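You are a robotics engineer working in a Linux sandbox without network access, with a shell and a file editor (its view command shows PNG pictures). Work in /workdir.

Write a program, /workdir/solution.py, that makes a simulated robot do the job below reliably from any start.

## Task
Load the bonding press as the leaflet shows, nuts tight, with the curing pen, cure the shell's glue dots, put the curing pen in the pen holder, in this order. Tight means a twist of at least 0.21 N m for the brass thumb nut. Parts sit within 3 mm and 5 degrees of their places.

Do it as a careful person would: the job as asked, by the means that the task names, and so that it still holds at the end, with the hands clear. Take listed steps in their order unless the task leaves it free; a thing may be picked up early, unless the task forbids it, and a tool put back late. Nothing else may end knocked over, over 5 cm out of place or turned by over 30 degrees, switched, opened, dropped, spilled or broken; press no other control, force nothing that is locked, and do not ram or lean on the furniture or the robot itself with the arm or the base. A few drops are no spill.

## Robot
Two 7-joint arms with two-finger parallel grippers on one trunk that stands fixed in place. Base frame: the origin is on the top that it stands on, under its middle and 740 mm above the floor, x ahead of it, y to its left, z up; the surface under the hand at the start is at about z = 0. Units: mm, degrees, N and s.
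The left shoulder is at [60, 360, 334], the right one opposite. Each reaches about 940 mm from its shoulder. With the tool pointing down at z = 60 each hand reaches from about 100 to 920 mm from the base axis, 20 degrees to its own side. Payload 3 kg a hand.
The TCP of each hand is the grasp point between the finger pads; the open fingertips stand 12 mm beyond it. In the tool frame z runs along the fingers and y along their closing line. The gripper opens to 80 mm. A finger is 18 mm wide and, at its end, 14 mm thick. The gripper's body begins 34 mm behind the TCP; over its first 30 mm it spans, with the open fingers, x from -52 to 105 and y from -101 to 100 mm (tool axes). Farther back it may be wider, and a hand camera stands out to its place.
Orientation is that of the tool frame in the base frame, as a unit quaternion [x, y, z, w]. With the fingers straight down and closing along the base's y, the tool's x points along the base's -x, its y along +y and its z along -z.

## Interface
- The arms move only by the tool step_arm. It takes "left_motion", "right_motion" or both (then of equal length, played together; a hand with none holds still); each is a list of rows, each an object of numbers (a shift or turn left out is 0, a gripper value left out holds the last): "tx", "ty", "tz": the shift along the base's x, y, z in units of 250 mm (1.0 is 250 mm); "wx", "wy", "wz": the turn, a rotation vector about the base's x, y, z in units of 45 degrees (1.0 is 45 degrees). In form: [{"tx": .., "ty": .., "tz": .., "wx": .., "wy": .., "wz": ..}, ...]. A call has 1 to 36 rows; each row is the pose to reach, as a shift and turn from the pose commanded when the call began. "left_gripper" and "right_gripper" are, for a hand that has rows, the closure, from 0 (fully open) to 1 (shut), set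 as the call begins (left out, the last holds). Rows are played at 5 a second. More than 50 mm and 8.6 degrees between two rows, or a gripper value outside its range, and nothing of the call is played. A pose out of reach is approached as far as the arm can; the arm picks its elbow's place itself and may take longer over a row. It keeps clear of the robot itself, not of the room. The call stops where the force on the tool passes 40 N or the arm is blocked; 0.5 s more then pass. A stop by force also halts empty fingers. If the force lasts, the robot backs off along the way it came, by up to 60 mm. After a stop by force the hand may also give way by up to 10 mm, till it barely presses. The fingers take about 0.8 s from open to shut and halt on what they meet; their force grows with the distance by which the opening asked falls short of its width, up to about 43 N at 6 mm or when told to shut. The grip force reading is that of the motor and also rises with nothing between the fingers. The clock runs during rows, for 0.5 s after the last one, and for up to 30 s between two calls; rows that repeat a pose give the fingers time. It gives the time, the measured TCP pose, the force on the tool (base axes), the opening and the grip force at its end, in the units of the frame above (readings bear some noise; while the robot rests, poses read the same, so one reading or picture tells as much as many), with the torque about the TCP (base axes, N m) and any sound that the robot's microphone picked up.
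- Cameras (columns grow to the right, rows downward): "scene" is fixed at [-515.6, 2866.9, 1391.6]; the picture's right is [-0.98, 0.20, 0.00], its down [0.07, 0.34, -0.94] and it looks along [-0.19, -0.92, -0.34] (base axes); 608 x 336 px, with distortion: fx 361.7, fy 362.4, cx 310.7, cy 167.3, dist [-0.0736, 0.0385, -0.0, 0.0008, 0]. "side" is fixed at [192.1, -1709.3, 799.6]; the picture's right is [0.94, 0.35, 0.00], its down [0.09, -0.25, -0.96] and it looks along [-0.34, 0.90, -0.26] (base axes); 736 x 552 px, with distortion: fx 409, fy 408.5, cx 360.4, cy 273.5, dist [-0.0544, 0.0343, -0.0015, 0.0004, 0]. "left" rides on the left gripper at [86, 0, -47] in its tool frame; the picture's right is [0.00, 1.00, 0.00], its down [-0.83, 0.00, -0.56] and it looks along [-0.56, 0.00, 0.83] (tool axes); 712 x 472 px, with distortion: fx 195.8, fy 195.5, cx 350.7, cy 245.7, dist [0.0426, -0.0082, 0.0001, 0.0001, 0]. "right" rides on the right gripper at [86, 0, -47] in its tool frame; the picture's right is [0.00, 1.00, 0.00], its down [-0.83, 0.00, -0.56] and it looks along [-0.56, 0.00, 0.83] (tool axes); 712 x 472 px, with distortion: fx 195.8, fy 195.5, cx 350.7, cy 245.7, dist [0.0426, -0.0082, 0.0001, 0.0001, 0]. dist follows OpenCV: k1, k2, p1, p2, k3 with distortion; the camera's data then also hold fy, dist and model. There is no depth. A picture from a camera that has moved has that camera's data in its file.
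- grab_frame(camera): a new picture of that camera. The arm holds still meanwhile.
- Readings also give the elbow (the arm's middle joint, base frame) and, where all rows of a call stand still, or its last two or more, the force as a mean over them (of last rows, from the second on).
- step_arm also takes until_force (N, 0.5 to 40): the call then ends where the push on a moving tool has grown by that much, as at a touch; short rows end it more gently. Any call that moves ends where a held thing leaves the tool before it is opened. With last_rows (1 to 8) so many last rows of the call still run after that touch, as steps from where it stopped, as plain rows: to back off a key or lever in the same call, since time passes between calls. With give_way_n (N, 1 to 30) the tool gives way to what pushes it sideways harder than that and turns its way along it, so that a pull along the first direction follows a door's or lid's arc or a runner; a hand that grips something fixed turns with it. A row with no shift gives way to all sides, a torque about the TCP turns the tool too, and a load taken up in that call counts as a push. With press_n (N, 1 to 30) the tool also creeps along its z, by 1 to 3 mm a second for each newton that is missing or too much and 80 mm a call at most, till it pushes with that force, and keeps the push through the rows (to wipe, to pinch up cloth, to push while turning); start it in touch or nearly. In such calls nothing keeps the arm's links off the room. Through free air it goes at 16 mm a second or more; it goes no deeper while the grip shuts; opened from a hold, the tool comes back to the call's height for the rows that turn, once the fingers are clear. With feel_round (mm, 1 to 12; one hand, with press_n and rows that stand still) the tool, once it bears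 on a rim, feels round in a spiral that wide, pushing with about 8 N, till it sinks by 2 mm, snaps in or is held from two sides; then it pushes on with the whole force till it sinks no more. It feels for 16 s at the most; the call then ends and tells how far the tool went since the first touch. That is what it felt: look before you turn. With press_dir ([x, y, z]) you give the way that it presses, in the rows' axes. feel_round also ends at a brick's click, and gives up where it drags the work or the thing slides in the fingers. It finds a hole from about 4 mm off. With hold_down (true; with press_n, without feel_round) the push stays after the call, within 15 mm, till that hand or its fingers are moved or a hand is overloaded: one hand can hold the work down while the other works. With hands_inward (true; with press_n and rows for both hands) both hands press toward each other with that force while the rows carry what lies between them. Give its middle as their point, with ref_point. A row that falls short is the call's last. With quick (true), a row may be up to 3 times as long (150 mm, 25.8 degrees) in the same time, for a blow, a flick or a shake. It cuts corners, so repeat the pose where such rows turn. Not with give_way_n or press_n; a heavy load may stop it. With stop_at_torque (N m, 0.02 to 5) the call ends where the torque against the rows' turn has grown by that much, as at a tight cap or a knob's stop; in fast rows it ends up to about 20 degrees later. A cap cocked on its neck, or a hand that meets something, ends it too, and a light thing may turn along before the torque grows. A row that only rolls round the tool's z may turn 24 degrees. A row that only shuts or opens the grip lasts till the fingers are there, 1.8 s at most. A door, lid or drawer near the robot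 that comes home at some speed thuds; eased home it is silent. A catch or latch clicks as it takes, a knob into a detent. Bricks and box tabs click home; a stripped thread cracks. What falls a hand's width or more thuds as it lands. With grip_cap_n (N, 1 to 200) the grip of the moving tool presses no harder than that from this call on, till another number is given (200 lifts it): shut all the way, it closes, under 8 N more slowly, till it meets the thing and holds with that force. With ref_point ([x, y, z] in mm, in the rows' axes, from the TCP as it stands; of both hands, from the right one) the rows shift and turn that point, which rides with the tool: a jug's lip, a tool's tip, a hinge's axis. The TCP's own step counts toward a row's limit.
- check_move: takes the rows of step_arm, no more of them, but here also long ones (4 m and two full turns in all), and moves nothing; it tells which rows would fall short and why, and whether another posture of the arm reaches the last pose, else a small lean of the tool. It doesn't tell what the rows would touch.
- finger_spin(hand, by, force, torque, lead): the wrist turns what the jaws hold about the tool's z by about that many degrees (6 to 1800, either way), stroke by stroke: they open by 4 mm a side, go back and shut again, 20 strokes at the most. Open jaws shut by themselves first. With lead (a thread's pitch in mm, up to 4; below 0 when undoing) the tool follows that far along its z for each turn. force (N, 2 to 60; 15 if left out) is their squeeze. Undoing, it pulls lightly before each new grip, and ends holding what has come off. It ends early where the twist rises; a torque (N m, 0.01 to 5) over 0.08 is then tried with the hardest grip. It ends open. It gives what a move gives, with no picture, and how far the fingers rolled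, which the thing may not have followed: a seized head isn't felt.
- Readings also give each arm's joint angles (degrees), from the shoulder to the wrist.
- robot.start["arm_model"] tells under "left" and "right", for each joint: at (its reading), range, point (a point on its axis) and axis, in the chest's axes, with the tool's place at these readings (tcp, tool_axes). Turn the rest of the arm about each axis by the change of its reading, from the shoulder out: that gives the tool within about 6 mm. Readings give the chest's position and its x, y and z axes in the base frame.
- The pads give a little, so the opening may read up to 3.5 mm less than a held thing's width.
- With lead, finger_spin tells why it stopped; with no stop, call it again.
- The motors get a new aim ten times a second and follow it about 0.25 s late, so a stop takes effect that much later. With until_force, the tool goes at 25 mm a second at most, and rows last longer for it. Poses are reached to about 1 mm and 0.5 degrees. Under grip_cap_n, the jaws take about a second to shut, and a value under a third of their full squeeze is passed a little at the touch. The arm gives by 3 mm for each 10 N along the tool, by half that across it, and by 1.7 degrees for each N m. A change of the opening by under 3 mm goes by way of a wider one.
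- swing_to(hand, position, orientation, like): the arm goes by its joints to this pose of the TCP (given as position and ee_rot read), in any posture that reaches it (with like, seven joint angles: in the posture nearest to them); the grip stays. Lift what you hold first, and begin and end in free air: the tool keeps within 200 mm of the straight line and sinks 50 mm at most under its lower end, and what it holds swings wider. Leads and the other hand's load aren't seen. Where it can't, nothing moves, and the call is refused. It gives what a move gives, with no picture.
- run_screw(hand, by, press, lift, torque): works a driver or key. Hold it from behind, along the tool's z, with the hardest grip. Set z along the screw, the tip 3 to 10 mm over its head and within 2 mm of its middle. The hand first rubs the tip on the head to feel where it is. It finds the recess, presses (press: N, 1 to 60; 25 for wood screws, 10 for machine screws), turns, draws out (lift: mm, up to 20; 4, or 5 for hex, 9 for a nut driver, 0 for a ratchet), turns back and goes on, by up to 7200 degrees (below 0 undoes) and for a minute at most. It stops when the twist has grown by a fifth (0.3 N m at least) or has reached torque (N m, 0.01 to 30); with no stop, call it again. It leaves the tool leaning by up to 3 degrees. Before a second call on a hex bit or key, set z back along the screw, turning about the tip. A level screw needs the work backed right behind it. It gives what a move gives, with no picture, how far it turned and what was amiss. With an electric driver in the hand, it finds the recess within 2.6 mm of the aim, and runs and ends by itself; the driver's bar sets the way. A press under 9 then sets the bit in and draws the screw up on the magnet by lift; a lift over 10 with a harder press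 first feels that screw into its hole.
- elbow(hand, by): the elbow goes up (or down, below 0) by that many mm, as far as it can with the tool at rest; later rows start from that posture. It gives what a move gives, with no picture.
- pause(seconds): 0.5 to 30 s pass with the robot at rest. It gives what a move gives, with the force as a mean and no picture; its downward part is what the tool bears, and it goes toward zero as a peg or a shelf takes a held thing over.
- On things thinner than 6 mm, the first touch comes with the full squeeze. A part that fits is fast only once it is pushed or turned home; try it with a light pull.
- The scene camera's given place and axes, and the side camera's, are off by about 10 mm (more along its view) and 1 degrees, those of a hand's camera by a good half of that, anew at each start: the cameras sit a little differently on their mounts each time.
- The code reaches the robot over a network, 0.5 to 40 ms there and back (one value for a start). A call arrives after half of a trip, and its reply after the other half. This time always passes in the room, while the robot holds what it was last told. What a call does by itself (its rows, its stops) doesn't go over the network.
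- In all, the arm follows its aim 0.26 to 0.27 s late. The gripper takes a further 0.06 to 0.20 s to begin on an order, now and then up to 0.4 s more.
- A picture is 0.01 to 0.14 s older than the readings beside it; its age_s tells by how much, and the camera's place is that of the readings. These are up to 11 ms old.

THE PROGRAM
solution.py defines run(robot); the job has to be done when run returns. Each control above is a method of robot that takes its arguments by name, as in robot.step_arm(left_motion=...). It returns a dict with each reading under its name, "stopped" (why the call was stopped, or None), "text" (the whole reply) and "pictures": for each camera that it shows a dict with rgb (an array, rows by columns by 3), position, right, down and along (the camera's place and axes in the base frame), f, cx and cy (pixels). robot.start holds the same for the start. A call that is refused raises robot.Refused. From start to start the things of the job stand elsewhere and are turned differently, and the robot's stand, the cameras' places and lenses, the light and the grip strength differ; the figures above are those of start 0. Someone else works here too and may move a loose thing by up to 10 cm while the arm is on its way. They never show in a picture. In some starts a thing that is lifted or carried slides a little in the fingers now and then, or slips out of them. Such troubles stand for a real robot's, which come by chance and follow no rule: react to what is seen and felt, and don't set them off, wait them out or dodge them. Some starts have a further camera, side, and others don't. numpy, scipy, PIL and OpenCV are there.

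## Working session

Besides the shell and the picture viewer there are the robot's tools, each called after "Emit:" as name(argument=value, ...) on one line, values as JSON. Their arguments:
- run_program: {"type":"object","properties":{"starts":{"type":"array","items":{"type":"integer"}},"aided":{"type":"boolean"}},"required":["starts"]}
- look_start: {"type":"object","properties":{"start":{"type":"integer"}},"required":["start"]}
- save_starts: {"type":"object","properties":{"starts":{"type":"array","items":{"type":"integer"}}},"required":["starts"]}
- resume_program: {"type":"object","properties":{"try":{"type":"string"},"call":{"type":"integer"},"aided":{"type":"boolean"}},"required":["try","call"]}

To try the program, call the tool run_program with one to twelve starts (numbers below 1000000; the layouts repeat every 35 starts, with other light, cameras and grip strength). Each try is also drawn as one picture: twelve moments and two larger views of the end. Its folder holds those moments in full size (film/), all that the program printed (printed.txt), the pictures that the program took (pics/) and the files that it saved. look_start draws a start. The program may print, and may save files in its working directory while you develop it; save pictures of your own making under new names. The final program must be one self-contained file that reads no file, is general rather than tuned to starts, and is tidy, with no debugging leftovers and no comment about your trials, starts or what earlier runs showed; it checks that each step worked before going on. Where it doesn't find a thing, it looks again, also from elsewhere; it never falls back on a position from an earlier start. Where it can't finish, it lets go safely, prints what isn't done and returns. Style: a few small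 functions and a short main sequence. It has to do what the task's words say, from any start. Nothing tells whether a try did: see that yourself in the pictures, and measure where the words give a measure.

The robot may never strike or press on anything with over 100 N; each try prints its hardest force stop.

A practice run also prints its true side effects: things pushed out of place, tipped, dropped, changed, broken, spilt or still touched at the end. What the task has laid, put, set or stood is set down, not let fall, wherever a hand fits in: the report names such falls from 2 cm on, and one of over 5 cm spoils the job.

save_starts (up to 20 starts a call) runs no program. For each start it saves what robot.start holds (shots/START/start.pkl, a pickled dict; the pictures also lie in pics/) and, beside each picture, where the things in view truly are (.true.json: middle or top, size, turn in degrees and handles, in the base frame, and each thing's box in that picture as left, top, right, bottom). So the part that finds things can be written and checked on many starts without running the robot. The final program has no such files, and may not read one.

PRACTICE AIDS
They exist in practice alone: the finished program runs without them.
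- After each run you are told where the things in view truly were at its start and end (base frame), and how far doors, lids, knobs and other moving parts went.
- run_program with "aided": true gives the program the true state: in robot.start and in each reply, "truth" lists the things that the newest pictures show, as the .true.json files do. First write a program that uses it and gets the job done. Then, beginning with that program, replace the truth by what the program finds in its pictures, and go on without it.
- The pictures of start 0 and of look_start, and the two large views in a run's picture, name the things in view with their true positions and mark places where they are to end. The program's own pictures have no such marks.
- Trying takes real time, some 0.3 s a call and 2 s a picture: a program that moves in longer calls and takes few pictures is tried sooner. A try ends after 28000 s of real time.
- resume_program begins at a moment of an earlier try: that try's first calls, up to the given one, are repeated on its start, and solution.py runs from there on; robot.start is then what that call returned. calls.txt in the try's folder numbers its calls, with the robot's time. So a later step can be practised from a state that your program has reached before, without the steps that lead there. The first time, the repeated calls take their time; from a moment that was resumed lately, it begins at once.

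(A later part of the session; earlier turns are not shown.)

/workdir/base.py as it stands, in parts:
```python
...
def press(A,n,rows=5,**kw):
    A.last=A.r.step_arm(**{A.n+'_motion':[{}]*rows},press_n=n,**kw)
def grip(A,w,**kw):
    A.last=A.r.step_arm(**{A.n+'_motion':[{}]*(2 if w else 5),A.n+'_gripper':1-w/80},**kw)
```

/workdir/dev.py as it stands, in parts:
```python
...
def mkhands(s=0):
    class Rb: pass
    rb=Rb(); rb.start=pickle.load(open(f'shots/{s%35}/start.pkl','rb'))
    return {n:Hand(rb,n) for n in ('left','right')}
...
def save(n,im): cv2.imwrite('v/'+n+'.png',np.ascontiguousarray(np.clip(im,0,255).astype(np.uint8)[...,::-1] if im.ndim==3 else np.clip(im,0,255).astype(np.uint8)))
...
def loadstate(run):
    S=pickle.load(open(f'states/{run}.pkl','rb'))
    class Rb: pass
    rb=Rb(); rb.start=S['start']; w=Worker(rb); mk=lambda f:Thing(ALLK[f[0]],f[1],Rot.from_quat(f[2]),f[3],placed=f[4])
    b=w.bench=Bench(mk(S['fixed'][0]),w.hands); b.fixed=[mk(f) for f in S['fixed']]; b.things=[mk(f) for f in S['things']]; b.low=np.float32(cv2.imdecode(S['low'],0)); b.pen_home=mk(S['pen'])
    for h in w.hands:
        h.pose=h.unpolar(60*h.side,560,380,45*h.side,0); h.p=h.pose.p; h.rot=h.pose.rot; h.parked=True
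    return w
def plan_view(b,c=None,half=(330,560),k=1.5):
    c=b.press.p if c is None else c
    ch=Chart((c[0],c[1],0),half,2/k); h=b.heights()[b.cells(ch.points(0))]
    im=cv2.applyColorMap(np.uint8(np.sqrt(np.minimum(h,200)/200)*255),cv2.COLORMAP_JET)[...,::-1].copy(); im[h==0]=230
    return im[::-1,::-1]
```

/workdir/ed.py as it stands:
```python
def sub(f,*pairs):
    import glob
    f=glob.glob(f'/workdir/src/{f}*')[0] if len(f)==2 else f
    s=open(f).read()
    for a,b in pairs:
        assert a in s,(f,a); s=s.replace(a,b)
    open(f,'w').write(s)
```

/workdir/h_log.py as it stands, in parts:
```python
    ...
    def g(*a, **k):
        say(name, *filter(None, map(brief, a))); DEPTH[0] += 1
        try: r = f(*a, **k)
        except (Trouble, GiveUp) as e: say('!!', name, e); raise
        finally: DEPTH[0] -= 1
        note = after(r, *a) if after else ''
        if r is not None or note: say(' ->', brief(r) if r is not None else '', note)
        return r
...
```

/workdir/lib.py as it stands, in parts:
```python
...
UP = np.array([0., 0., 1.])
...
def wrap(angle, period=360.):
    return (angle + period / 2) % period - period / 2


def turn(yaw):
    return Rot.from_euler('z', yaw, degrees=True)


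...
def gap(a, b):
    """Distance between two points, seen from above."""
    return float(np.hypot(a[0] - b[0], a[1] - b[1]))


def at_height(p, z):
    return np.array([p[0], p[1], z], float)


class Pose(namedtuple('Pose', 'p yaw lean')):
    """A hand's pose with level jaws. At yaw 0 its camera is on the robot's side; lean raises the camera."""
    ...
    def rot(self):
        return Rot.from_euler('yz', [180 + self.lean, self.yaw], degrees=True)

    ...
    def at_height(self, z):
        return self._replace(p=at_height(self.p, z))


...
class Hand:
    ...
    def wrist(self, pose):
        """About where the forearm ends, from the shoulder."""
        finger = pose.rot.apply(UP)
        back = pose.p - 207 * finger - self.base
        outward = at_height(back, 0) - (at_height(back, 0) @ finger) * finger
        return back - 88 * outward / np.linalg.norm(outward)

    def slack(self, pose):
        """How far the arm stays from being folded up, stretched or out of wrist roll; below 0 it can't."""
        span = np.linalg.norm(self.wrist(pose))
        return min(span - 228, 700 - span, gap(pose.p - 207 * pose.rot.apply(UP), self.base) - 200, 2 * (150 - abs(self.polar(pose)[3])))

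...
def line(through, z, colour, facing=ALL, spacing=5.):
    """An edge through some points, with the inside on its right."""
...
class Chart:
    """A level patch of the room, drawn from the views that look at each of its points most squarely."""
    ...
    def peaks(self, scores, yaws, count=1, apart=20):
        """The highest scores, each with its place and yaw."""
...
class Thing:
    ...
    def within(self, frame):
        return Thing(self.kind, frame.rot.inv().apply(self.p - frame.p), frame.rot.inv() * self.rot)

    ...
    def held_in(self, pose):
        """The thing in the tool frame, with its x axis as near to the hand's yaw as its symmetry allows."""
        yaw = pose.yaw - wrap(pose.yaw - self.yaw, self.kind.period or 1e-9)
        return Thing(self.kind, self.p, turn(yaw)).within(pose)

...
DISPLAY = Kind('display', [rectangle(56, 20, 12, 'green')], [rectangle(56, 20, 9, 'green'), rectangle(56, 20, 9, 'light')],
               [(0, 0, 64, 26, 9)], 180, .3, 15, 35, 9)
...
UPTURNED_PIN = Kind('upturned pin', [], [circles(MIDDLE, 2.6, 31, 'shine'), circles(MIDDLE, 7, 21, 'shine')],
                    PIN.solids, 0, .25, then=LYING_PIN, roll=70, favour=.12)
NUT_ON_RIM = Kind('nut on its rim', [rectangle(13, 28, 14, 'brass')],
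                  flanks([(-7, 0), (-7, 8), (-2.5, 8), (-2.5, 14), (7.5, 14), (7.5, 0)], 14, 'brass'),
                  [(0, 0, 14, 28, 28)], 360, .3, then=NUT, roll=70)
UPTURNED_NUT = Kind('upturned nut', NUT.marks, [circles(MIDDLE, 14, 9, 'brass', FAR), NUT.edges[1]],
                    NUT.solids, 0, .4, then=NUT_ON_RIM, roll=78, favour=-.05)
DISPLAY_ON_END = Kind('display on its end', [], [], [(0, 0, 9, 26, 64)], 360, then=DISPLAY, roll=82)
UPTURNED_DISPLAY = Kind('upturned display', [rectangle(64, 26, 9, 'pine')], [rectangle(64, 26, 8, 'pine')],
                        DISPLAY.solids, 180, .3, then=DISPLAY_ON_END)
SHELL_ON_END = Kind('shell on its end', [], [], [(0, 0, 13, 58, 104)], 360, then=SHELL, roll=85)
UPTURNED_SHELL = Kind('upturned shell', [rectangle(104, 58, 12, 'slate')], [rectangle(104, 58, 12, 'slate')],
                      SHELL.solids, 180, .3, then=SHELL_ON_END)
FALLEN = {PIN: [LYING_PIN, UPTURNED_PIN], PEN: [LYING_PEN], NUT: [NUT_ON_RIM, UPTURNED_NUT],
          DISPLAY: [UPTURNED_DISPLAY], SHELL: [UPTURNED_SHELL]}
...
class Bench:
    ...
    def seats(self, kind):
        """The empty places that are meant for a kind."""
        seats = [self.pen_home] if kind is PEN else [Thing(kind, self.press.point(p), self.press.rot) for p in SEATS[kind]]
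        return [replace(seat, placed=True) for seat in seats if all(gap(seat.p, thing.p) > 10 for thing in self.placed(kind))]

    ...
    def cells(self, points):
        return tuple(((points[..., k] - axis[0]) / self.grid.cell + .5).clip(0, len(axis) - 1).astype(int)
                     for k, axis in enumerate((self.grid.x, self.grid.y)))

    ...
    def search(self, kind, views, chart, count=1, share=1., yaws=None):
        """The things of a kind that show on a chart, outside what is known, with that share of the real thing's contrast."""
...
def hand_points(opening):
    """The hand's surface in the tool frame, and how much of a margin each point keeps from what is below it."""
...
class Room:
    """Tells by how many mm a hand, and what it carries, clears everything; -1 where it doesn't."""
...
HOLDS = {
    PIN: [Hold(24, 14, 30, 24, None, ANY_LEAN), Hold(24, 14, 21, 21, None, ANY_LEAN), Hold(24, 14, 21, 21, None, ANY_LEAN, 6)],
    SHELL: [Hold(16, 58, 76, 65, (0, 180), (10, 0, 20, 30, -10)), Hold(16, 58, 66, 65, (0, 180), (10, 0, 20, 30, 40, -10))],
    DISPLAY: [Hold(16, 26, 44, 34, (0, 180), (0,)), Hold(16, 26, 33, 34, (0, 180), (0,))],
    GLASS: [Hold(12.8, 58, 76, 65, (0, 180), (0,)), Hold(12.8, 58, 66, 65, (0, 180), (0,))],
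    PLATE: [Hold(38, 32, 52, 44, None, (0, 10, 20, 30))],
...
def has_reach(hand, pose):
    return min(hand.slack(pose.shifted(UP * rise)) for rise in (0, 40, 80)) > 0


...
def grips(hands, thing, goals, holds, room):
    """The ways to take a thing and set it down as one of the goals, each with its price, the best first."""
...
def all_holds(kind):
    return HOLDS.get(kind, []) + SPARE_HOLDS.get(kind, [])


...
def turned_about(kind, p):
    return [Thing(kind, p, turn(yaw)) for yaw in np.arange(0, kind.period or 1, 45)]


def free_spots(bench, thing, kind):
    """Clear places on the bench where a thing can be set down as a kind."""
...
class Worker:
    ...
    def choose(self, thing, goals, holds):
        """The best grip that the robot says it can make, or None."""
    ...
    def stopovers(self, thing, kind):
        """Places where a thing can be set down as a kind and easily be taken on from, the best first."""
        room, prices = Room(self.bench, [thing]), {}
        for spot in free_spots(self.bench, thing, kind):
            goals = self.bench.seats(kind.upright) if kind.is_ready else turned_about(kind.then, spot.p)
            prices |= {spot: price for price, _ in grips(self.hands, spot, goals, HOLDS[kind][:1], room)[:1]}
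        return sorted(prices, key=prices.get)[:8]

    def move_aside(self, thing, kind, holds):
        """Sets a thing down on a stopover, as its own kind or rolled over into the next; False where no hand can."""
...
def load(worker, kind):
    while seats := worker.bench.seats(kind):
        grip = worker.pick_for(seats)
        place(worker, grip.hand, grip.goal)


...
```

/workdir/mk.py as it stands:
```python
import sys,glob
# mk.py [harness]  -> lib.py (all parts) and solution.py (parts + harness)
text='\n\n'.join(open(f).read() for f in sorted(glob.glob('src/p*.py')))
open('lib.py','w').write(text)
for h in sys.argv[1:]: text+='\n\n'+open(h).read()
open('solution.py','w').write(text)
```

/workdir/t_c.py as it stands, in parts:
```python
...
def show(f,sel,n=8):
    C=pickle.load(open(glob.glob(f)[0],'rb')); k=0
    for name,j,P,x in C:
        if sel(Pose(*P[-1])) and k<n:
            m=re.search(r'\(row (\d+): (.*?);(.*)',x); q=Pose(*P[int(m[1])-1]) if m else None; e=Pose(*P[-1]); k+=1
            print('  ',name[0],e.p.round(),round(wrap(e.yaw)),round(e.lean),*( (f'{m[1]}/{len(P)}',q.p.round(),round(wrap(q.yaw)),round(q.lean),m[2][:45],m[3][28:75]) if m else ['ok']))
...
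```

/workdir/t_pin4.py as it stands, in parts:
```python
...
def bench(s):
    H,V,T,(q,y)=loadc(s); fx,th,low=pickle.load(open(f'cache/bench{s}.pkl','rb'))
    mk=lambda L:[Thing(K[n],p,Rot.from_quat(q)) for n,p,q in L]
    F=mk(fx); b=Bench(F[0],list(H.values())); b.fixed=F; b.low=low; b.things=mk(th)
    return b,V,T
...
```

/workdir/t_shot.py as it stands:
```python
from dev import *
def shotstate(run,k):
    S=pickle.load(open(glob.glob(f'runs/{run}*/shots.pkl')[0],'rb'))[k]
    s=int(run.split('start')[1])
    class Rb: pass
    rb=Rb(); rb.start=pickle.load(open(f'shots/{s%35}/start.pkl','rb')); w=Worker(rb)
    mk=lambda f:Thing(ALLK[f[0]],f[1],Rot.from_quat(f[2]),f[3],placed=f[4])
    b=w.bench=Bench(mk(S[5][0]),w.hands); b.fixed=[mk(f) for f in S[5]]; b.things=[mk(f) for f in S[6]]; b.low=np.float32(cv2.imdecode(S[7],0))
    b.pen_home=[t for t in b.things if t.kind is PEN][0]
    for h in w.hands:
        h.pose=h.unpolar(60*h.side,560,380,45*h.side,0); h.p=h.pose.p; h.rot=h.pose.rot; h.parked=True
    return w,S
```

View /workdir/v/a.png

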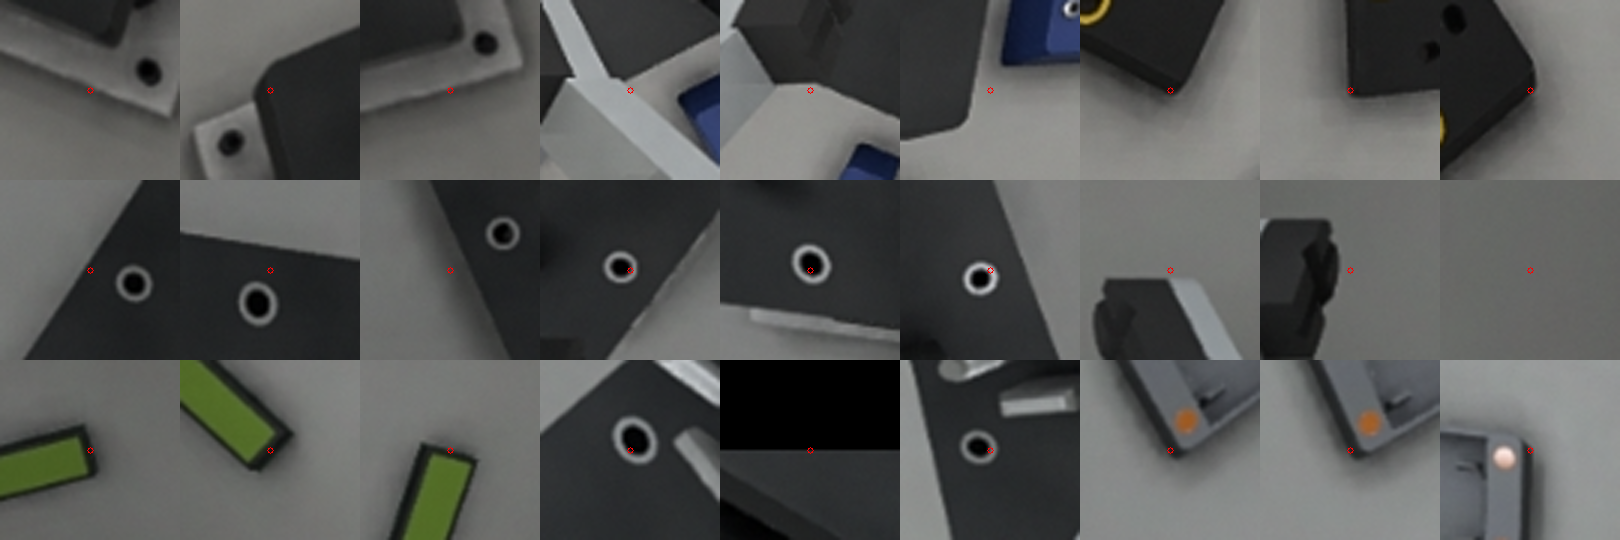

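```bash
cd /workdir && python - <<'E'
from ed import sub
sub('p5',("[Chart(p, (reach, reach), 2)], .75)","[Chart(p, (reach, reach), 2)], .9)"),
("""    def stopovers(self, thing, kind):
        \"\"\"Places where a thing can be set down as a kind and easily be taken on from, the best first.\"\"\"
        room, prices = Room(self.bench, [thing]), {}
        for spot in free_spots(self.bench, thing, kind):
            goals = self.bench.seats(kind.upright) if kind.is_ready else turned_about(kind.then, spot.p)
            prices |= {spot: price for price, _ in grips(self.hands, spot, goals, HOLDS[kind][:1], room)[:1]}
        return sorted(prices, key=prices.get)[:8]
""","""    def stopovers(self, thing, kind, holds):
        \"\"\"Places where a thing can be set down as a kind and easily be taken on from, the best first.\"\"\"
        room, prices = Room(self.bench, [thing]), {}
        spots = [spot for spot in free_spots(self.bench, thing, kind)
                 if not any(other.kind is kind and gap(other.p, spot.p) < 30 for other in self.awkward)]
        for spot in dict.fromkeys(grip.goal for _, grip in grips(self.hands, thing, spots, holds, room)):
            goals = self.bench.seats(kind.upright) if kind.is_ready else turned_about(kind.then, spot.p)
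            prices |= {spot: price for price, _ in grips(self.hands, spot, goals, HOLDS[kind], room)[:1]}
            if len(prices) > 11:
                break
        return sorted(prices, key=prices.get)
"""),
("self.choose(thing, self.stopovers(thing, kind), holds)):","self.choose(thing, self.stopovers(thing, kind, holds), holds)):"),
("""        kind = thing.kind
        if not kind.is_ready and self.move_aside(thing, kind.then, HOLDS[kind]) or self.move_aside(thing, kind, all_holds(kind)):
            return True
""","""        kind = thing.kind
        if not kind.is_ready and self.move_aside(thing, kind.then, HOLDS[kind]):
            return True
        self.awkward.append(thing)
        if self.move_aside(thing, kind, all_holds(kind)):
            return True
"""),
("        self.bumps = 0","        self.awkward = []  # things as they lay where no hand could take them on from\n        self.bumps = 0"))
sub('p4',("for yaw in np.arange(0, kind.period or 1, 45)]","for yaw in np.arange(0, kind.period or 1, 30)]"),
("chart = Chart((400, bench.press.p[1] / 2, 0), (120, 380), 10)","chart = Chart((400, bench.press.p[1], 0), (140, 540), 10)"),
("chart.peaks(scores + 90, scores, 4, 70)","chart.peaks(scores + 90, scores, 8, 70)"),
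("options += [(price + more + number, Grip","options += [(price + more + 8 * number / len(goals), Grip"))
E
python mk.py h_log.py; cat h_dry.py; cat todo; cat t_c.py; python -u - <<'E'
from t_shot import *
for run in ('040_start46','040_start47','040_start48','040_start49'):
  w,S=shotstate(run,0)
  for kind in UPTURNED_PIN,UPTURNED_NUT,NUT_ON_RIM,UPTURNED_DISPLAY,DISPLAY_ON_END,UPTURNED_SHELL,SHELL_ON_END:
    t=Thing(kind,at_height(S[1]['centre'],0),turn(20)); w.bench.things.append(t); t0=time.time()
    a=w.stopovers(t,kind.then,HOLDS[kind]); t1=time.time(); b=w.stopovers(t,kind,all_holds(kind)); w.bench.things.remove(t)
    print(run,kind.name,len(a),round(t1-t0,1),len(b),round(time.time()-t1,1))
E
```

```text
# ---- dry planning after the survey
def state(w):
    b = w.bench; f = lambda t: (t.kind.name, t.p, t.rot.as_quat(), t.score, t.placed)
    return dict(fixed=[f(t) for t in b.fixed], things=[f(t) for t in b.things], low=cv2.imencode('.png', np.uint8(b.low))[1], pen=f(b.pen_home), model=w.robot.start['arm_model'], chest=w.robot.start['chest position'], start={k: v for k, v in w.robot.start.items() if k != 'pictures'})
CHECKS = []
def dry(w):
    pickle.dump(state(w), open('state.pkl', 'wb')); prepare(w); plan_all(w)
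NOTES = []
def prepare(w):
    for h in w.hands:
        if not h.parked: w.park(h)
    nop = lambda *a, **k: True
    Hand.follow = Hand.step = Hand.settle = Hand.look = Worker.fly = Worker.recheck = nop
    def allows(w, hand, poses):
        poses = poses if len(poses) <= 36 else [poses[int(k)] for k in np.linspace(0, len(poses) - 1, 36)]
        try: text = w.robot.check_move(**{hand.name + '_motion': hand.rows(poses)})['text']
        except w.robot.Refused as e: text = 'REFUSED ' + str(e)
        ok = 'every row is in reach' in text
        CHECKS.append((hand.name, hand.joints, [tuple(p) for p in poses], text))
        return ok
    Worker.allows = allows
    def take(w, g): w.bench.things.remove(g.thing); g.hand.held = g.thing.within(g.take); g.hand.grip = g
    def set_down(w, h, goal): w.bench.things.append(goal); h.held = None
    def find_again(w, t, shift=0): t.p = at_height(t.p + shift / .7, 0); t.rot = turn(t.yaw)
    Worker.take, Worker.set_down, Worker.find_again = take, set_down, find_again
    _bo = Worker.bring_out
    def bo(w, t):
        p = t.p; r = _bo(w, t); NOTES.append(('no:' if not r else 'slide:' if t in w.bench.things else 'out:') + t.kind.name.split()[-1] + (str(round(gap(p, t.p))) if r and t in w.bench.things else '')); return r
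    Worker.bring_out = bo
def plan_all(w):
    b = w.bench; notes = NOTES; notes.clear(); CHECKS.clear(); t0 = time.process_time()
    for t in b.things:
        ts = [x for P in PICS for x in P[5] if x['name'] == TN[t.kind.name]]
        if ts:
            x = min(ts, key=lambda x: gap(x['centre'], t.p))
            if gap(x['centre'], t.p) > 3 or (x['tilt'] > 45) != (t.kind in FALLEN.values()): notes.append(f"WRONG {brief(t)} {x['centre']} t{x['tilt']}")
            elif t.kind in FALLEN.values(): notes.append('lying')
    for kind in PIN, SHELL, DISPLAY, GLASS, PLATE, NUT:
        while seats := b.seats(kind):
            try:
                g = w.pick_for(seats); w.set_down(g.hand, g.goal)
                m = Room(b, [g.goal])(g.take, g.hold.wide)
                if m < 2: notes.append(f'tight:{kind.name.split()[-1]}')
            except (GiveUp, Trouble, AttributeError) as e:
                if b.loose(kind):
                    t = min(b.loose(kind), key=lambda thing: (thing.kind is kind, gap(thing.p, b.press.p))); b.things.remove(t); notes.append('FAIL ' + brief(t))
                else: notes.append('MISSING ' + kind.name)
                b.things.append(seats[0])
    for nut in b.placed(NUT):
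        if not w.choose(nut, [nut], HOLDS[NUT]): notes.append('FAIL turn')
    for dot in DOTS:
        if not w.views_of(b.press.point([*dot, SHELL_RIM]), 125, (0,), STRAIGHT_DOWN): notes.append('FAIL dot view')
    spots = [Thing(PEN, b.press.point([*dot, NUT_SEAT + 10]), turn(0)) for dot in DOTS]
    spots.sort(key=lambda spot: -abs(spot.p[1]) + spot.p[0])
    try:
        h = w.pick_for(spots[:1]).hand
        for s in spots + b.seats(PEN):
            if not w.aim(h, s): notes.append('FAIL pen aim')
    except GiveUp: notes.append('FAIL pen')
    for h in w.hands: h.held = None
    print(getattr(w, 'tag', ''), *notes, len(CHECKS), f'{time.process_time() - t0:.0f}s', flush=True); say(*notes)
    pickle.dump(CHECKS, open(f"checks{getattr(w, 'tag', '')}.pkl", 'wb'))
STEPS[1:] = [('dry', dry)]
#!/bin/bash
rm -rf /workdir/states/lock*; python -c "import json,sys; json.dump(list(map(int,sys.argv[1:])),open('/workdir/states/todo.json','w'))" "$@"; python mk.py h_log.py h_dry.py h_multi.py
from dev import *
import re
def show(f,sel,n=8):
    C=pickle.load(open(glob.glob(f)[0],'rb')); k=0
    for name,j,P,x in C:
        if sel(Pose(*P[-1])) and k<n:
            m=re.search(r'\(row (\d+): (.*?);(.*)',x); q=Pose(*P[int(m[1])-1]) if m else None; e=Pose(*P[-1]); k+=1
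            print('  ',name[0],e.p.round(),round(wrap(e.yaw)),round(e.lean),*( (f'{m[1]}/{len(P)}',q.p.round(),round(wrap(q.yaw)),round(q.lean),m[2][:45],m[3][28:75]) if m else ['ok']))
if __name__=='__main__':
    for f in 'runs/036*/checks4.pkl','runs/036*/checks21.pkl','runs/035_start12/checks.pkl':
        print(f); show(f,lambda q:210<q.p[2]<230)
    print(22); show('runs/036*/checks22.pkl',lambda q:80<q.p[2]<86 and gap(q.p,(275,-150))<4)
040_start46 upturned pin 12 6.2 8 32.8
040_start46 upturned nut 4 2.6 8 7.8
040_start46 nut on its rim 0 0.1 12 9.0
040_start46 upturned display 0 0.1 12 10.8
040_start46 display on its end 0 0.2 12 7.4
040_start46 upturned shell 12 1.7 12 14.9
040_start46 shell on its end 0 0.1 12 7.3
040_start47 upturned pin 0 0.3 6 19.9
040_start47 upturned nut 0 0.3 6 5.0
040_start47 nut on its rim 0 0.1 12 6.9
040_start47 upturned display 0 0.1 12 8.9
040_start47 display on its end 0 0.1 12 6.4
040_start47 upturned shell 0 0.2 12 11.2
040_start47 shell on its end 0 0.1 12 6.7
040_start48 upturned pin 0 0.3 8 8.9
040_start48 upturned nut 0 0.3 0 0.9
040_start48 nut on its rim 0 0.1 0 0.1
040_start48 upturned display 0 0.1 0 0.2
040_start48 display on its end 0 0.1 0 0.1
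040_start48 upturned shell 0 0.1 0 0.2
040_start48 shell on its end 12 1.7 12 7.9
040_start49 upturned pin 12 5.4 7 22.5
040_start49 upturned nut 11 3.3 7 7.9
040_start49 nut on its rim 0 0.2 12 10.7
040_start49 upturned display 0 0.1 12 8.5
040_start49 display on its end 0 0.1 12 4.9
040_start49 upturned shell 0 0.1 12 11.2
040_start49 shell on its end 12 0.9 12 4.2
```

```bash
cd /workdir && python - <<'E'
from ed import sub
sub('h_dry.py',("(t.kind in FALLEN.values())","bool(t.kind.then)"),("t.kind in FALLEN.values()","t.kind.then"),("g.thing.within(g.take)","g.thing.held_in(g.take)"))
E
cat h_multi.py; ls states | tr '\n' ' '; python -u - <<'E'
from dev import *
ims=[]
for L in (4,21):
    w=loadstate(L); print(L,w.bench.press.p,[(t.kind.name,t.p.round(),round(t.yaw)) for t in w.bench.things if t.p[0]<330 and t.p[1]>100])
    ims.append(plan_view(w.bench,(200,200),(330,330),2.2))
save('a',np.hstack(ims))
E
```

```text
import json
def multi(w):
    prepare(w); K = {k.name: k for k in globals().values() if isinstance(k, Kind)}
    mk = lambda f: Thing(K[f[0]], f[1], Rot.from_quat(f[2]), f[3], placed=f[4])
    import os
    for s in json.load(open('/workdir/states/todo.json')):
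        try: os.mkdir(f'/workdir/states/lock{s}')
        except FileExistsError: continue
        S = pickle.load(open(f'/workdir/states/{s}.pkl', 'rb')); say('LAYOUT', s)
        b = w.bench = Bench(mk(S['fixed'][0]), w.hands); b.fixed = [mk(f) for f in S['fixed']]; b.things = [mk(f) for f in S['things']]
        b.low = np.float32(cv2.imdecode(S['low'], 0)); b.pen_home = mk(S['pen']); w.tag = s
        plan_all(w)
def up(w):
    for h in w.hands: h.follow([h.pose.at_height(380)])
STEPS[:] = [('up', up), ('multi', multi)]
0.pkl 1.pkl 10.pkl 11.pkl 12.pkl 13.pkl 14.pkl 15.pkl 16.pkl 17.pkl 18.pkl 19.pkl 2.pkl 20.pkl 21.pkl 22.pkl 23.pkl 24.pkl 25.pkl 26.pkl 27.pkl 28.pkl 29.pkl 3.pkl 30.pkl 31.pkl 32.pkl 33.pkl 34.pkl 4.pkl 5.pkl 6.pkl 7.pkl 8.pkl 9.pkl lock12 lock19 lock21 lock22 lock4 todo.json 4 [174.8   49.98   0.  ] [('shell', array([293., 218.,   0.]), 44), ('display', array([  9., 240.,   0.]), 61), ('locating pin', array([286., 299.,   0.]), 0)]
21 [225.03 100.21   0.  ] [('display', array([168., 241.,   0.]), 157), ('glass', array([325., 421.,   1.]), 80)]
```

View /workdir/v/a.png

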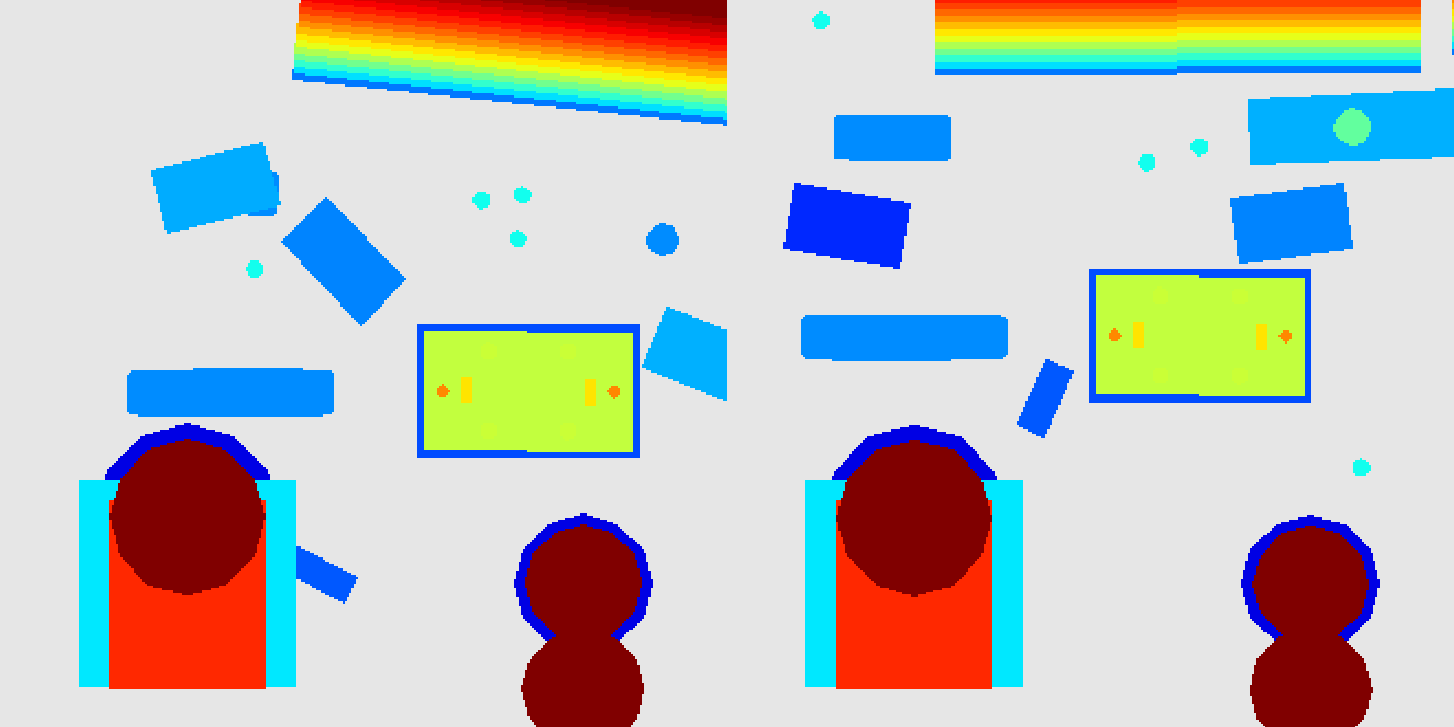

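```bash
cd /workdir && python - <<'E'
from ed import sub
sub('h_multi.py',("w.tag = s","w.tag = s; w.awkward = []"))
E
./todo 4 21
```

```text
(no output)
```

Emit:
run_program(starts=[32,33], aided=true)

```text
start 32: the program ran to its end; ended at 105 s after 57 calls; force stops 0; side effects: none; picture: runs/041_start32/film.png
truly, at the start (base frame, mm): locating pin middle [376.0, 51.0, 16.0], turned -106.0 degrees; locating pin middle [484.0, 122.0, 16.0], turned 7.0 degrees; locating pin middle [211.0, -161.0, 16.0], turned 114.0 degrees; grey cover shell middle [93.0, 132.0, 7.0], turned -142.0 degrees; green display middle [430.0, -240.0, 5.0], turned -27.0 degrees; cover glass middle [524.0, 35.0, 2.0], turned -95.0 degrees; black pressure plate middle [249.0, -527.0, 23.0], turned 64.0 degrees; brass thumb nut middle [403.0, -480.0, 7.0], turned -24.0 degrees; brass thumb nut middle [412.0, -337.0, 7.0], turned -20.0 degrees; curing pen middle [390.0, -620.0, 67.0], turned -90.0 degrees; pen holder top [390.0, -620.0, 6.0], turned -90.0 degrees; leaflet middle [621.0, -279.0, 133.0], turned -85.0 degrees
truly, at the end (base frame, mm): locating pin middle [376.0, 51.0, 16.0], turned -106.0 degrees; locating pin middle [484.0, 122.0, 16.0], turned 7.0 degrees; grey cover shell middle [93.0, 132.0, 7.0], turned -142.0 degrees; green display middle [430.0, -240.0, 5.0], turned -27.0 degrees; cover glass middle [524.0, 35.0, 2.0], turned -95.0 degrees; black pressure plate middle [249.0, -527.0, 23.0], turned 64.0 degrees; brass thumb nut middle [403.0, -480.0, 7.0], turned -24.0 degrees; brass thumb nut middle [412.0, -337.0, 7.0], turned -20.0 degrees; curing pen middle [390.0, -620.0, 67.0], turned -90.0 degrees; pen holder top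 [390.0, -620.0, 6.0], turned -90.0 degrees
4 no:display FAIL <display [  8.6 240.1   0. ] y61.5 s0.70 m0.00> 51 87s

start 33: the program ran to its end; ended at 108 s after 117 calls; force stops 0; side effects: none; picture: runs/041_start33/film.png
truly, at the start (base frame, mm): locating pin middle [344.0, 437.0, 16.0], turned 80.0 degrees; locating pin middle [306.0, 577.0, 16.0], turned 34.0 degrees; locating pin middle [440.0, 444.0, 16.0], turned 123.0 degrees; grey cover shell middle [410.0, 343.0, 7.0], turned -136.0 degrees; green display middle [462.0, 626.0, 5.0], turned 179.0 degrees; cover glass middle [455.0, 530.0, 16.0], turned -90.0 degrees; black pressure plate middle [228.0, 9.0, 23.0], turned 172.0 degrees; brass thumb nut middle [388.0, -6.0, 7.0], turned 17.0 degrees; brass thumb nut middle [402.0, 165.0, 7.0], turned 30.0 degrees; curing pen middle [390.0, -120.0, 67.0], turned -90.0 degrees; pen holder top [390.0, -120.0, 6.0], turned -90.0 degrees; leaflet middle [631.0, 310.0, 133.0], turned -80.0 degrees
truly, at the end (base frame, mm): locating pin middle [344.0, 437.0, 16.0], turned 80.0 degrees; locating pin middle [306.0, 577.0, 16.0], turned 34.0 degrees; locating pin middle [440.0, 444.0, 16.0], turned 123.0 degrees; grey cover shell middle [410.0, 343.0, 7.0], turned -136.0 degrees; green display middle [462.0, 626.0, 5.0], turned 179.0 degrees; cover glass middle [455.0, 530.0, 16.0], turned -90.0 degrees; black pressure plate middle [228.0, 9.0, 23.0], turned 172.0 degrees; brass thumb nut middle [388.0, -6.0, 7.0], turned 17.0 degrees; brass thumb nut middle [402.0, 165.0, 7.0], turned 30.0 degrees; curing pen middle [390.0, -120.0, 67.0], turned -90.0 degrees; pen holder top [390.0, -120.0, 6.0], turned -90.0 degrees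; green valve middle [385.0, -820.0, 24.0], turned -90.0 degrees; blue valve middle [385.0, -875.0, 24.0], turned -90.0 degrees; yellow valve middle [385.0, -930.0, 24.0], turned -90.0 degrees; throttle plate middle [290.0, -820.0, 6.0], turned -90.0 degrees; throttle plate middle [290.0, -875.0, 6.0], turned -90.0 degrees
21 out:shell no:display FAIL <display [168.4 240.8   0. ] y156.7 s0.57 m0.00> slide:glass70 slide:glass40 slide:glass40 slide:glass40 slide:glass40 slide:glass40 slide:glass40 slide:glass40 FAIL <glass [521.8 457.8   0. ] y79.8 s0.42 m0.00> out:nut 111 88s
```

```bash
cd /workdir && python -u - <<'E'
from t_c import *
print(4); show('runs/041*/checks4.pkl',lambda q:gap(q.p,(9,240))<200 and q.p[2]<60,26)
print(21); show('runs/041*/checks21.pkl',lambda q:gap(q.p,(168,241))<120 and q.p[2]<60,22)
print('glass'); show('runs/041*/checks21.pkl',lambda q:80<q.p[2]<95 and gap(q.p,(225,100))<5,12)
E
grep -n "choose <glass" -A1 runs/041_start33/log.txt | head -8 | cut -c1-200
```

```text
4
   r [  9. 180.  16.] 61 0 34/36 [  9. 180. 356.] 61 0 the arm would meet the robot's body egrees; another posture of the arm reaches the 
   r [  9. 180.  16.] 61 0 34/36 [  9. 180. 356.] 61 0 the arm would meet the robot's body egrees; another posture of the arm reaches the 
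   r [ -2. 161.  16.] -119 0 34/36 [ -2. 161. 356.] -119 0 the arm would meet the robot's body grees; no clear posture reaches the last pose f
   r [ -2. 161.  16.] 61 10 34/36 [  4. 171. 355.] 61 10 the arm would meet the other arm rees; another posture of the arm reaches the la
   r [-17. 163.  16.] 61 10 34/36 [-12. 174. 355.] 61 10 the arm would meet the robot's body egrees; another posture of the arm reaches the 
   r [ -2. 191.  16.] 61 0 33/36 [ 43.  56. 357.] 58 0 the arm would meet the robot's body grees; another posture of the arm reaches the l
   r [  6. 192.  16.] 61 0 33/36 [ 48.  60. 313.] 58 0 the arm would meet the robot's body grees; another posture of the arm reaches the l
   r [-10. 192.  16.] 61 0 33/36 [ 37.  53. 357.] 58 0 the arm would meet the robot's body grees; another posture of the arm reaches the l
   r [ 14. 163.  16.] -119 0 34/36 [ 14. 163. 356.] -119 0 the arm would meet the robot's body grees; no clear posture reaches the last pose f
   r [ 14. 163.  16.] 61 0 34/36 [ 14. 163. 356.] 61 0 the arm would meet the robot's body egrees; another posture of the arm reaches the 
   r [ 24. 182.  16.] 61 0 34/36 [ 24. 182. 311.] 61 0 the arm would meet the robot's body egrees; another posture of the arm reaches the 
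   r [ 14. 163.  16.] 61 10 34/36 [ 19. 174. 355.] 61 10 the arm would meet the other arm grees; another posture of the arm reaches the l
   r [ 14. 163.  16.] -119 -10 34/36 [ 14. 163. 356.] -119 -10 the arm would meet the other arm grees; no clear posture reaches the last pose f
   r [ 13. 195.  16.] 61 0 33/36 [ 54.  63. 313.] 58 0 the arm would meet the robot's body grees; another posture of the arm reaches the l
   r [ 19. 200.  16.] 61 0 33/36 [ 59.  69. 313.] 58 0 the arm would meet the robot's body rees; another posture of the arm reaches the la
   r [ 21. 134.  16.] -119 0 34/36 [ 21. 134. 356.] -119 0 the arm would meet the robot's body grees; no clear posture reaches the last pose f
   r [ 99. 240.  16.] 151 -20 36/36 [ 99. 240.  16.] 151 -20 the arm would meet the robot's body grees; no clear posture reaches the last pose f
   r [ 88. 221.  16.] -119 10 34/36 [ 82. 210. 400.] -119 10 the arm would meet the other arm grees; no clear posture reaches the last pose f
   r [ 99. 240.  16.] 151 -10 34/36 [109. 234. 115.] 151 -10 the arm would meet the robot's body grees; no clear posture reaches the last pose f
   r [ 93. 155.  16.] 151 30 35/36 [ 93. 155. 116.] 151 30 the arm would meet the other arm egrees; no clear posture reaches the last pose 
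21
   r [168. 271.  16.] 157 0 36/36 [168. 271.  16.] 157 0 the arm would meet the robot's body grees; no clear posture reaches the last pose f
   r [168. 271.  16.] 157 0 36/36 [168. 271.  16.] 157 0 the arm would meet the robot's body grees; no clear posture reaches the last pose f
   r [148. 280.  16.] 157 -20 36/36 [148. 280.  16.] 157 -20 the arm would meet the robot's body grees; no clear posture reaches the last pose f
   r [168. 271.  16.] 157 -10 36/36 [168. 271.  16.] 157 -10 the arm would meet the robot's body grees; no clear posture reaches the last pose f
   r [148. 280.  16.] 157 -10 36/36 [148. 280.  16.] 157 -10 the arm would meet the robot's body grees; no clear posture reaches the last pose f
   r [161. 270.  16.] 157 0 35/36 [161. 270. 116.] 157 0 the arm would meet the other arm egrees; no clear posture reaches the last pose 
   r [161. 270.  16.] 157 0 35/36 [161. 270. 116.] 157 0 the arm would meet the other arm egrees; no clear posture reaches the last pose 
   r [161. 270.  16.] 157 -10 36/36 [161. 270.  16.] 157 -10 the arm would meet the robot's body grees; no clear posture reaches the last pose f
   r [140. 279.  16.] 157 -20 36/36 [140. 279.  16.] 157 -20 the arm would meet the robot's body grees; no clear posture reaches the last pose f
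   r [176. 270.  16.] 157 0 36/36 [176. 270.  16.] 157 0 the arm would meet the robot's body grees; no clear posture reaches the last pose f
   r [176. 270.  16.] 157 0 36/36 [176. 270.  16.] 157 0 the arm would meet the robot's body grees; no clear posture reaches the last pose f
   r [156. 279.  16.] 157 -10 36/36 [156. 279.  16.] 157 -10 the arm would meet the robot's body grees; no clear posture reaches the last pose f
   r [156. 279.  16.] 157 0 34/36 [156. 279. 416.] 157 0 the arm would meet the other arm rees; no clear posture reaches the last pose fr
   r [169. 271.  16.] 157 0 36/36 [169. 271.  16.] 157 0 the arm would meet the robot's body grees; no clear posture reaches the last pose f
   r [169. 271.  16.] 157 -10 36/36 [169. 271.  16.] 157 -10 the arm would meet the robot's body grees; no clear posture reaches the last pose f
   r [163. 276.  16.] 157 0 35/36 [163. 276. 116.] 157 0 the arm would meet the other arm egrees; no clear posture reaches the last pose 
   r [163. 276.  16.] 157 -10 36/36 [163. 276.  16.] 157 -10 the arm would meet the robot's body grees; no clear posture reaches the last pose f
   r [174. 265.  16.] 157 0 36/36 [174. 265.  16.] 157 0 the arm would meet the robot's body grees; no clear posture reaches the last pose f
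   r [153. 267.  16.] 157 0 34/36 [153. 267. 341.] 157 0 the arm would meet the other arm rees; no clear posture reaches the last pose fr
   r [153. 267.  16.] 157 -10 36/36 [153. 267.  16.] 157 -10 the arm would meet the robot's body grees; no clear posture reaches the last pose f
   r [153. 267.  16.] 157 0 34/36 [153. 267. 341.] 157 0 the arm would meet the other arm rees; no clear posture reaches the last pose fr
   r [133. 276.  16.] 157 -20 36/36 [133. 276.  16.] 157 -20 the arm would meet the robot's body grees; no clear posture reaches the last pose f
glass
33:   16 choose <glass [325.3 421.2   1.1] y79.8 t0.6 s0.42 m0.00> [<glass [225.  100.2  77. ] y90.0>] [ ]
34-   16 bring_out <glass [325.3 421.2   1.1] y79.8 t0.6 s0.42 m0.00>
--
36:   16   choose <glass [325.3 421.2   1.1] y79.8 t0.6 s0.42 m0.00> [] [ ]
37-   16   -> False 
--
41:   16 choose <glass [360.3 481.8   0. ] y79.8 s0.42 m0.00> [<glass [225.  100.2  77. ] y90.0>] [ ]
42-   16 bring_out <glass [360.3 481.8   0. ] y79.8 s0.42 m0.00>
```

```bash
cd /workdir && python - <<'E'
from ed import sub
sub('p4',("chart.peaks(scores + 90, scores, 8, 70)","chart.peaks(scores + 90, scores, 16, 70)"))
E
python mk.py h_log.py; python -u - <<'E'
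from t_c import *
for L in 21,4:
    w=loadstate(L); b=w.bench; t=[t for t in b.things if t.kind is DISPLAY][0]; room=Room(b,[t]); print(L,t.p,t.yaw)
    for hold in all_holds(DISPLAY)[2:]:
      for sw in hold.turns:
        out=''
        for lean in sorted(hold.leans):
            pose=hold.pose(t,t.yaw+sw,lean); pts,wt=hand_points(hold.wide); P=pose.p+pts@pose.rot.as_matrix().T
            hh=room.maps[0][room.cells(P)]; bad=P[:,2]<=hh
            out+=f' {lean}:'+(f'x{bad.sum()}@{int(hh[bad].max())}' if bad.any() else 'OK')+'/'+''.join(h.name[0] for h in w.hands if has_reach(h,pose))
        print('  ',hold.ahead,round(wrap(t.yaw+sw)),out)
E
```

```text
21 [168.4  240.84   0.  ] 156.73782942991843
   0 157  -20:x177@64/r -10:x85@64/r 0:x39@64/r 10:x28@430/r 20:x107@430/r 30:x199@430/r 40:x307@430/r 50:x431@430/r
   0 -23  -20:x315@430/r -10:x135@430/r 0:x52@430/r 10:x18@430/r 20:x69@111/r 30:x209@111/r 40:x367@111/r 50:x540@111/lr
   22 157  -20:x79@64/r -10:x36@64/r 0:x12@64/r 10:x85@430/r 20:x245@430/r 30:x435@430/r 40:x601@430/r 50:x794@430/r
   22 -23  -20:x181@430/r -10:x60@430/r 0:x103@64/r 10:x165@64/r 20:x286@111/r 30:x471@111/r 40:x665@111/lr 50:x872@111/lr
   -22 157  -20:x344@111/r -10:x210@64/r 0:x139@64/r 10:x58@430/r 20:x85@430/r 30:x131@430/r 40:x176@430/r 50:x229@430/r
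   -22 -23  -20:x547@430/ -10:x288@430/ 0:x110@430/ 10:x78@430/ 20:x31@430/ 30:x36@430/ 40:x116@111/ 50:x247@111/l
   0 -113  -20:x232@430/r -10:x159@430/r 0:x109@430/r 10:x75@430/r 20:x153@111/r 30:x284@111/r 40:x415@111/r 50:x578@330/r
   0 67  -20:x153@111/r -10:x78@430/r 0:x169@430/r 10:x247@430/r 20:x327@430/r 30:x366@430/r 40:x386@430/r 50:x406@430/
4 [  8.55 240.11   0.  ] 61.475658859836905
   0 61  -20:x42@140/r -10:x156@140/r 0:x366@140/r 10:x773@430/r 20:x1155@430/r 30:x1551@430/r 40:x1775@430/r 50:x1998@430/r
   0 -119  -20:x1430@430/r -10:x1077@430/r 0:x703@430/r 10:x457@430/r 20:x254@430/r 30:x159@430/r 40:x136@900/r 50:x193@900/lr
   22 61  -20:x438@140/r -10:x708@430/r 0:x1125@430/r 10:x1572@430/r 20:x1968@430/r 30:x2256@430/r 40:x2432@430/r 50:x2624@430/
   22 -119  -20:x883@430/r -10:x541@430/r 0:x268@430/r 10:x169@430/r 20:x92@430/r 30:x61@900/r 40:x147@900/r 50:x221@900/lr
   -22 61  -20:OK/r -10:x1@140/r 0:x57@140/r 10:x245@430/r 20:x564@430/r 30:x900@430/r 40:x1210@430/r 50:x1464@430/r
   -22 -119  -20:x2155@430/r -10:x1797@430/r 0:x1389@430/r 10:x1012@430/r 20:x763@430/r 30:x530@430/r 40:x364@900/r 50:x342@900/r
   0 151  -20:x717@430/r -10:x858@430/r 0:x998@430/r 10:x1101@430/r 20:x1214@430/r 30:x1357@430/r 40:x1490@430/r 50:x1626@430/r
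   0 -29  -20:x1478@430/ -10:x1394@430/ 0:x1281@430/ 10:x1068@430/ 20:x819@430/ 30:x627@430/ 40:x489@430/ 50:x438@430/
```

```bash
cd /workdir && cat > t_feas.py <<'E'
from t_c import *
H=mkhands(0)
def feats(n,q):
    h=H[n]; o=H['left' if n=='right' else 'right']; f=q.rot.apply(UP); back=q.p-207*f; w=h.wrist(q)+h.base
    d=at_height(w-h.base,0); t=np.clip(-at_height(h.base,0)@d/(d@d),0,1)
    return [gap(back,o.base),gap(w,o.base),gap(h.base+t*d,(0,0)),gap(back,(0,0)),q.p[2],h.slack(q)]
def data():
    X=[]
    for f in glob.glob('runs/0[34]*/checks*.pkl'):
        for name,j,P,x in pickle.load(open(f,'rb')):
            m=re.search(r'\(row (\d+): (.*?);(.*)',x)
            if 'every row' in x: X+=[(0,name,Pose(*p)) for p in P[-6:]]
            elif m:
                k=int(m[1])-1; X+=[(0,name,Pose(*p)) for p in P[max(k-2,0):k]]
                X.append((1 if 'body' in m[2] else 2 if 'other arm' in m[2] else 3,name,Pose(*P[k])))
    return X
E
python -u - <<'E'
from t_feas import *
X=data(); y=np.array([x[0] for x in X]); F=np.array([feats(*x[1:]) for x in X]); print(np.bincount(y))
pickle.dump((y,F),open('feas.pkl','wb'))
im=np.full((700,1400,3),255,np.uint8)
for k,(a,b) in enumerate(((0,2),(1,3))):
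    for c,col in ((0,(0,160,0)),(3,(180,180,180)),(2,(0,0,255)),(1,(255,0,0))):
        for f in F[y==c]:
            if f[a]<345 and f[b]<345: cv2.circle(im,(int(700*k+2*f[a]),int(699-2*f[b])),2 if c else 3,col,-1 if c else 1)
    for v in range(0,350,50):
        cv2.line(im,(700*k+2*v,0),(700*k+2*v,700),(200,200,200)); cv2.line(im,(700*k,699-2*v),(700*k+700,699-2*v),(200,200,200))
save('a',im)
E
```

```text
[17882   471   832   333]
```

View /workdir/v/a.png

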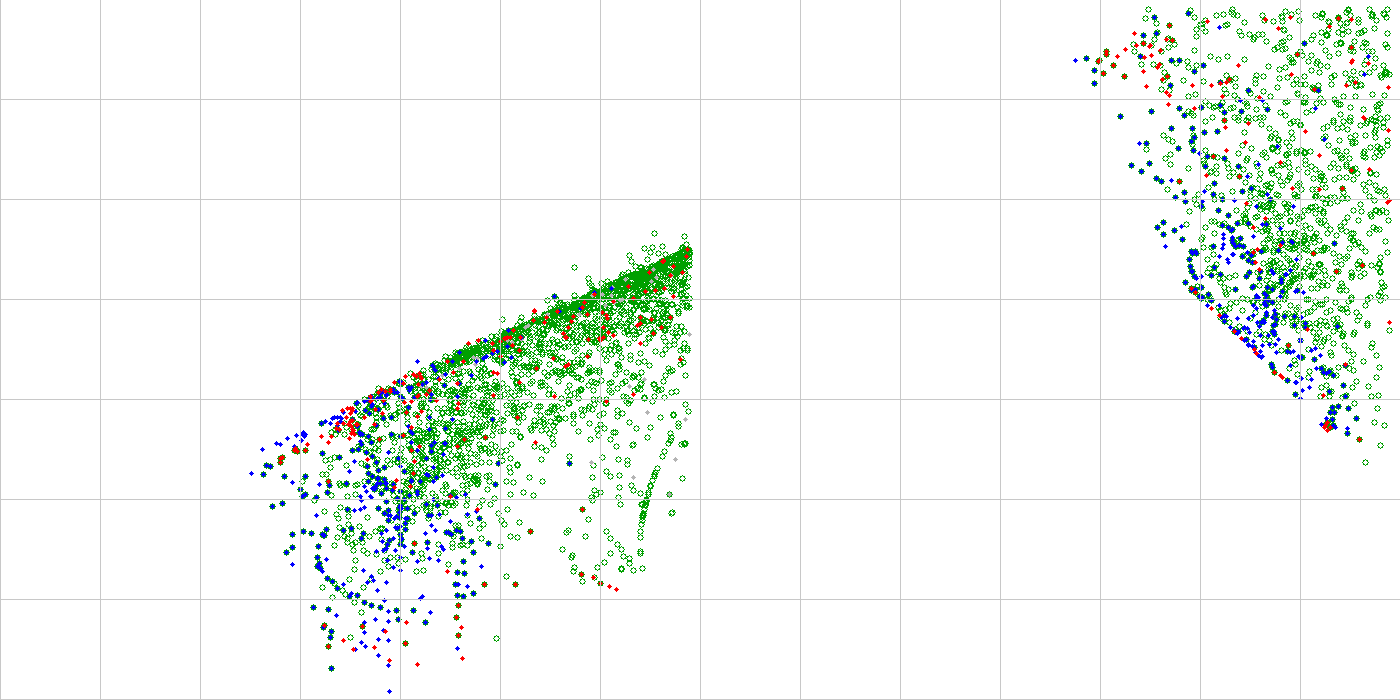

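```bash
cd /workdir && ls runs/0[34]*/checks*.pkl | cut -d/ -f2 | cut -d_ -f1 | uniq -c; python -u - <<'E'
from t_feas import *
ok=[];bad=[]
for f in glob.glob('runs/0[34]*/checks*.pkl'):
    recent=f.split('/')[1][:3]>='035'
    for name,j,P,x in pickle.load(open(f,'rb')):
        m=re.search(r'\(row (\d+): (.*?);(.*)',x)
        if 'every row' in x: ok+=[feats(name,Pose(*p)) for p in P if p[0][2]<140]
        elif m and recent and ('body' in m[2] or 'other arm' in m[2]):
            q=Pose(*P[int(m[1])-1]); bad.append(feats(name,q)+['body' in m[2]])
ok=np.array(ok);bad=np.array(bad)
im=np.full((700,1400,3),255,np.uint8)
for k,(a,b) in enumerate(((0,2),(0,3))):
    for v in range(0,350,50):
        cv2.line(im,(700*k+2*v,0),(700*k+2*v,700),(200,200,200)); cv2.line(im,(700*k,699-2*v),(700*k+700,699-2*v),(200,200,200))
    for f in ok:
        if f[a]<345 and f[b]<345: cv2.circle(im,(int(700*k+2*f[a]),int(699-2*f[b])),3,(0,160,0),1)
    for f in bad:
        if f[a]<345 and f[b]<345: cv2.circle(im,(int(700*k+2*f[a]),int(699-2*f[b])),2,((255,0,0) if f[6] else (0,0,255)) if f[4]<140 else ((255,170,120) if f[6] else (120,200,255)),-1)
save('a',im)
E
```

```text
      3 030
     10 031
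      9 035
     26 036
      5 037
      2 041
```

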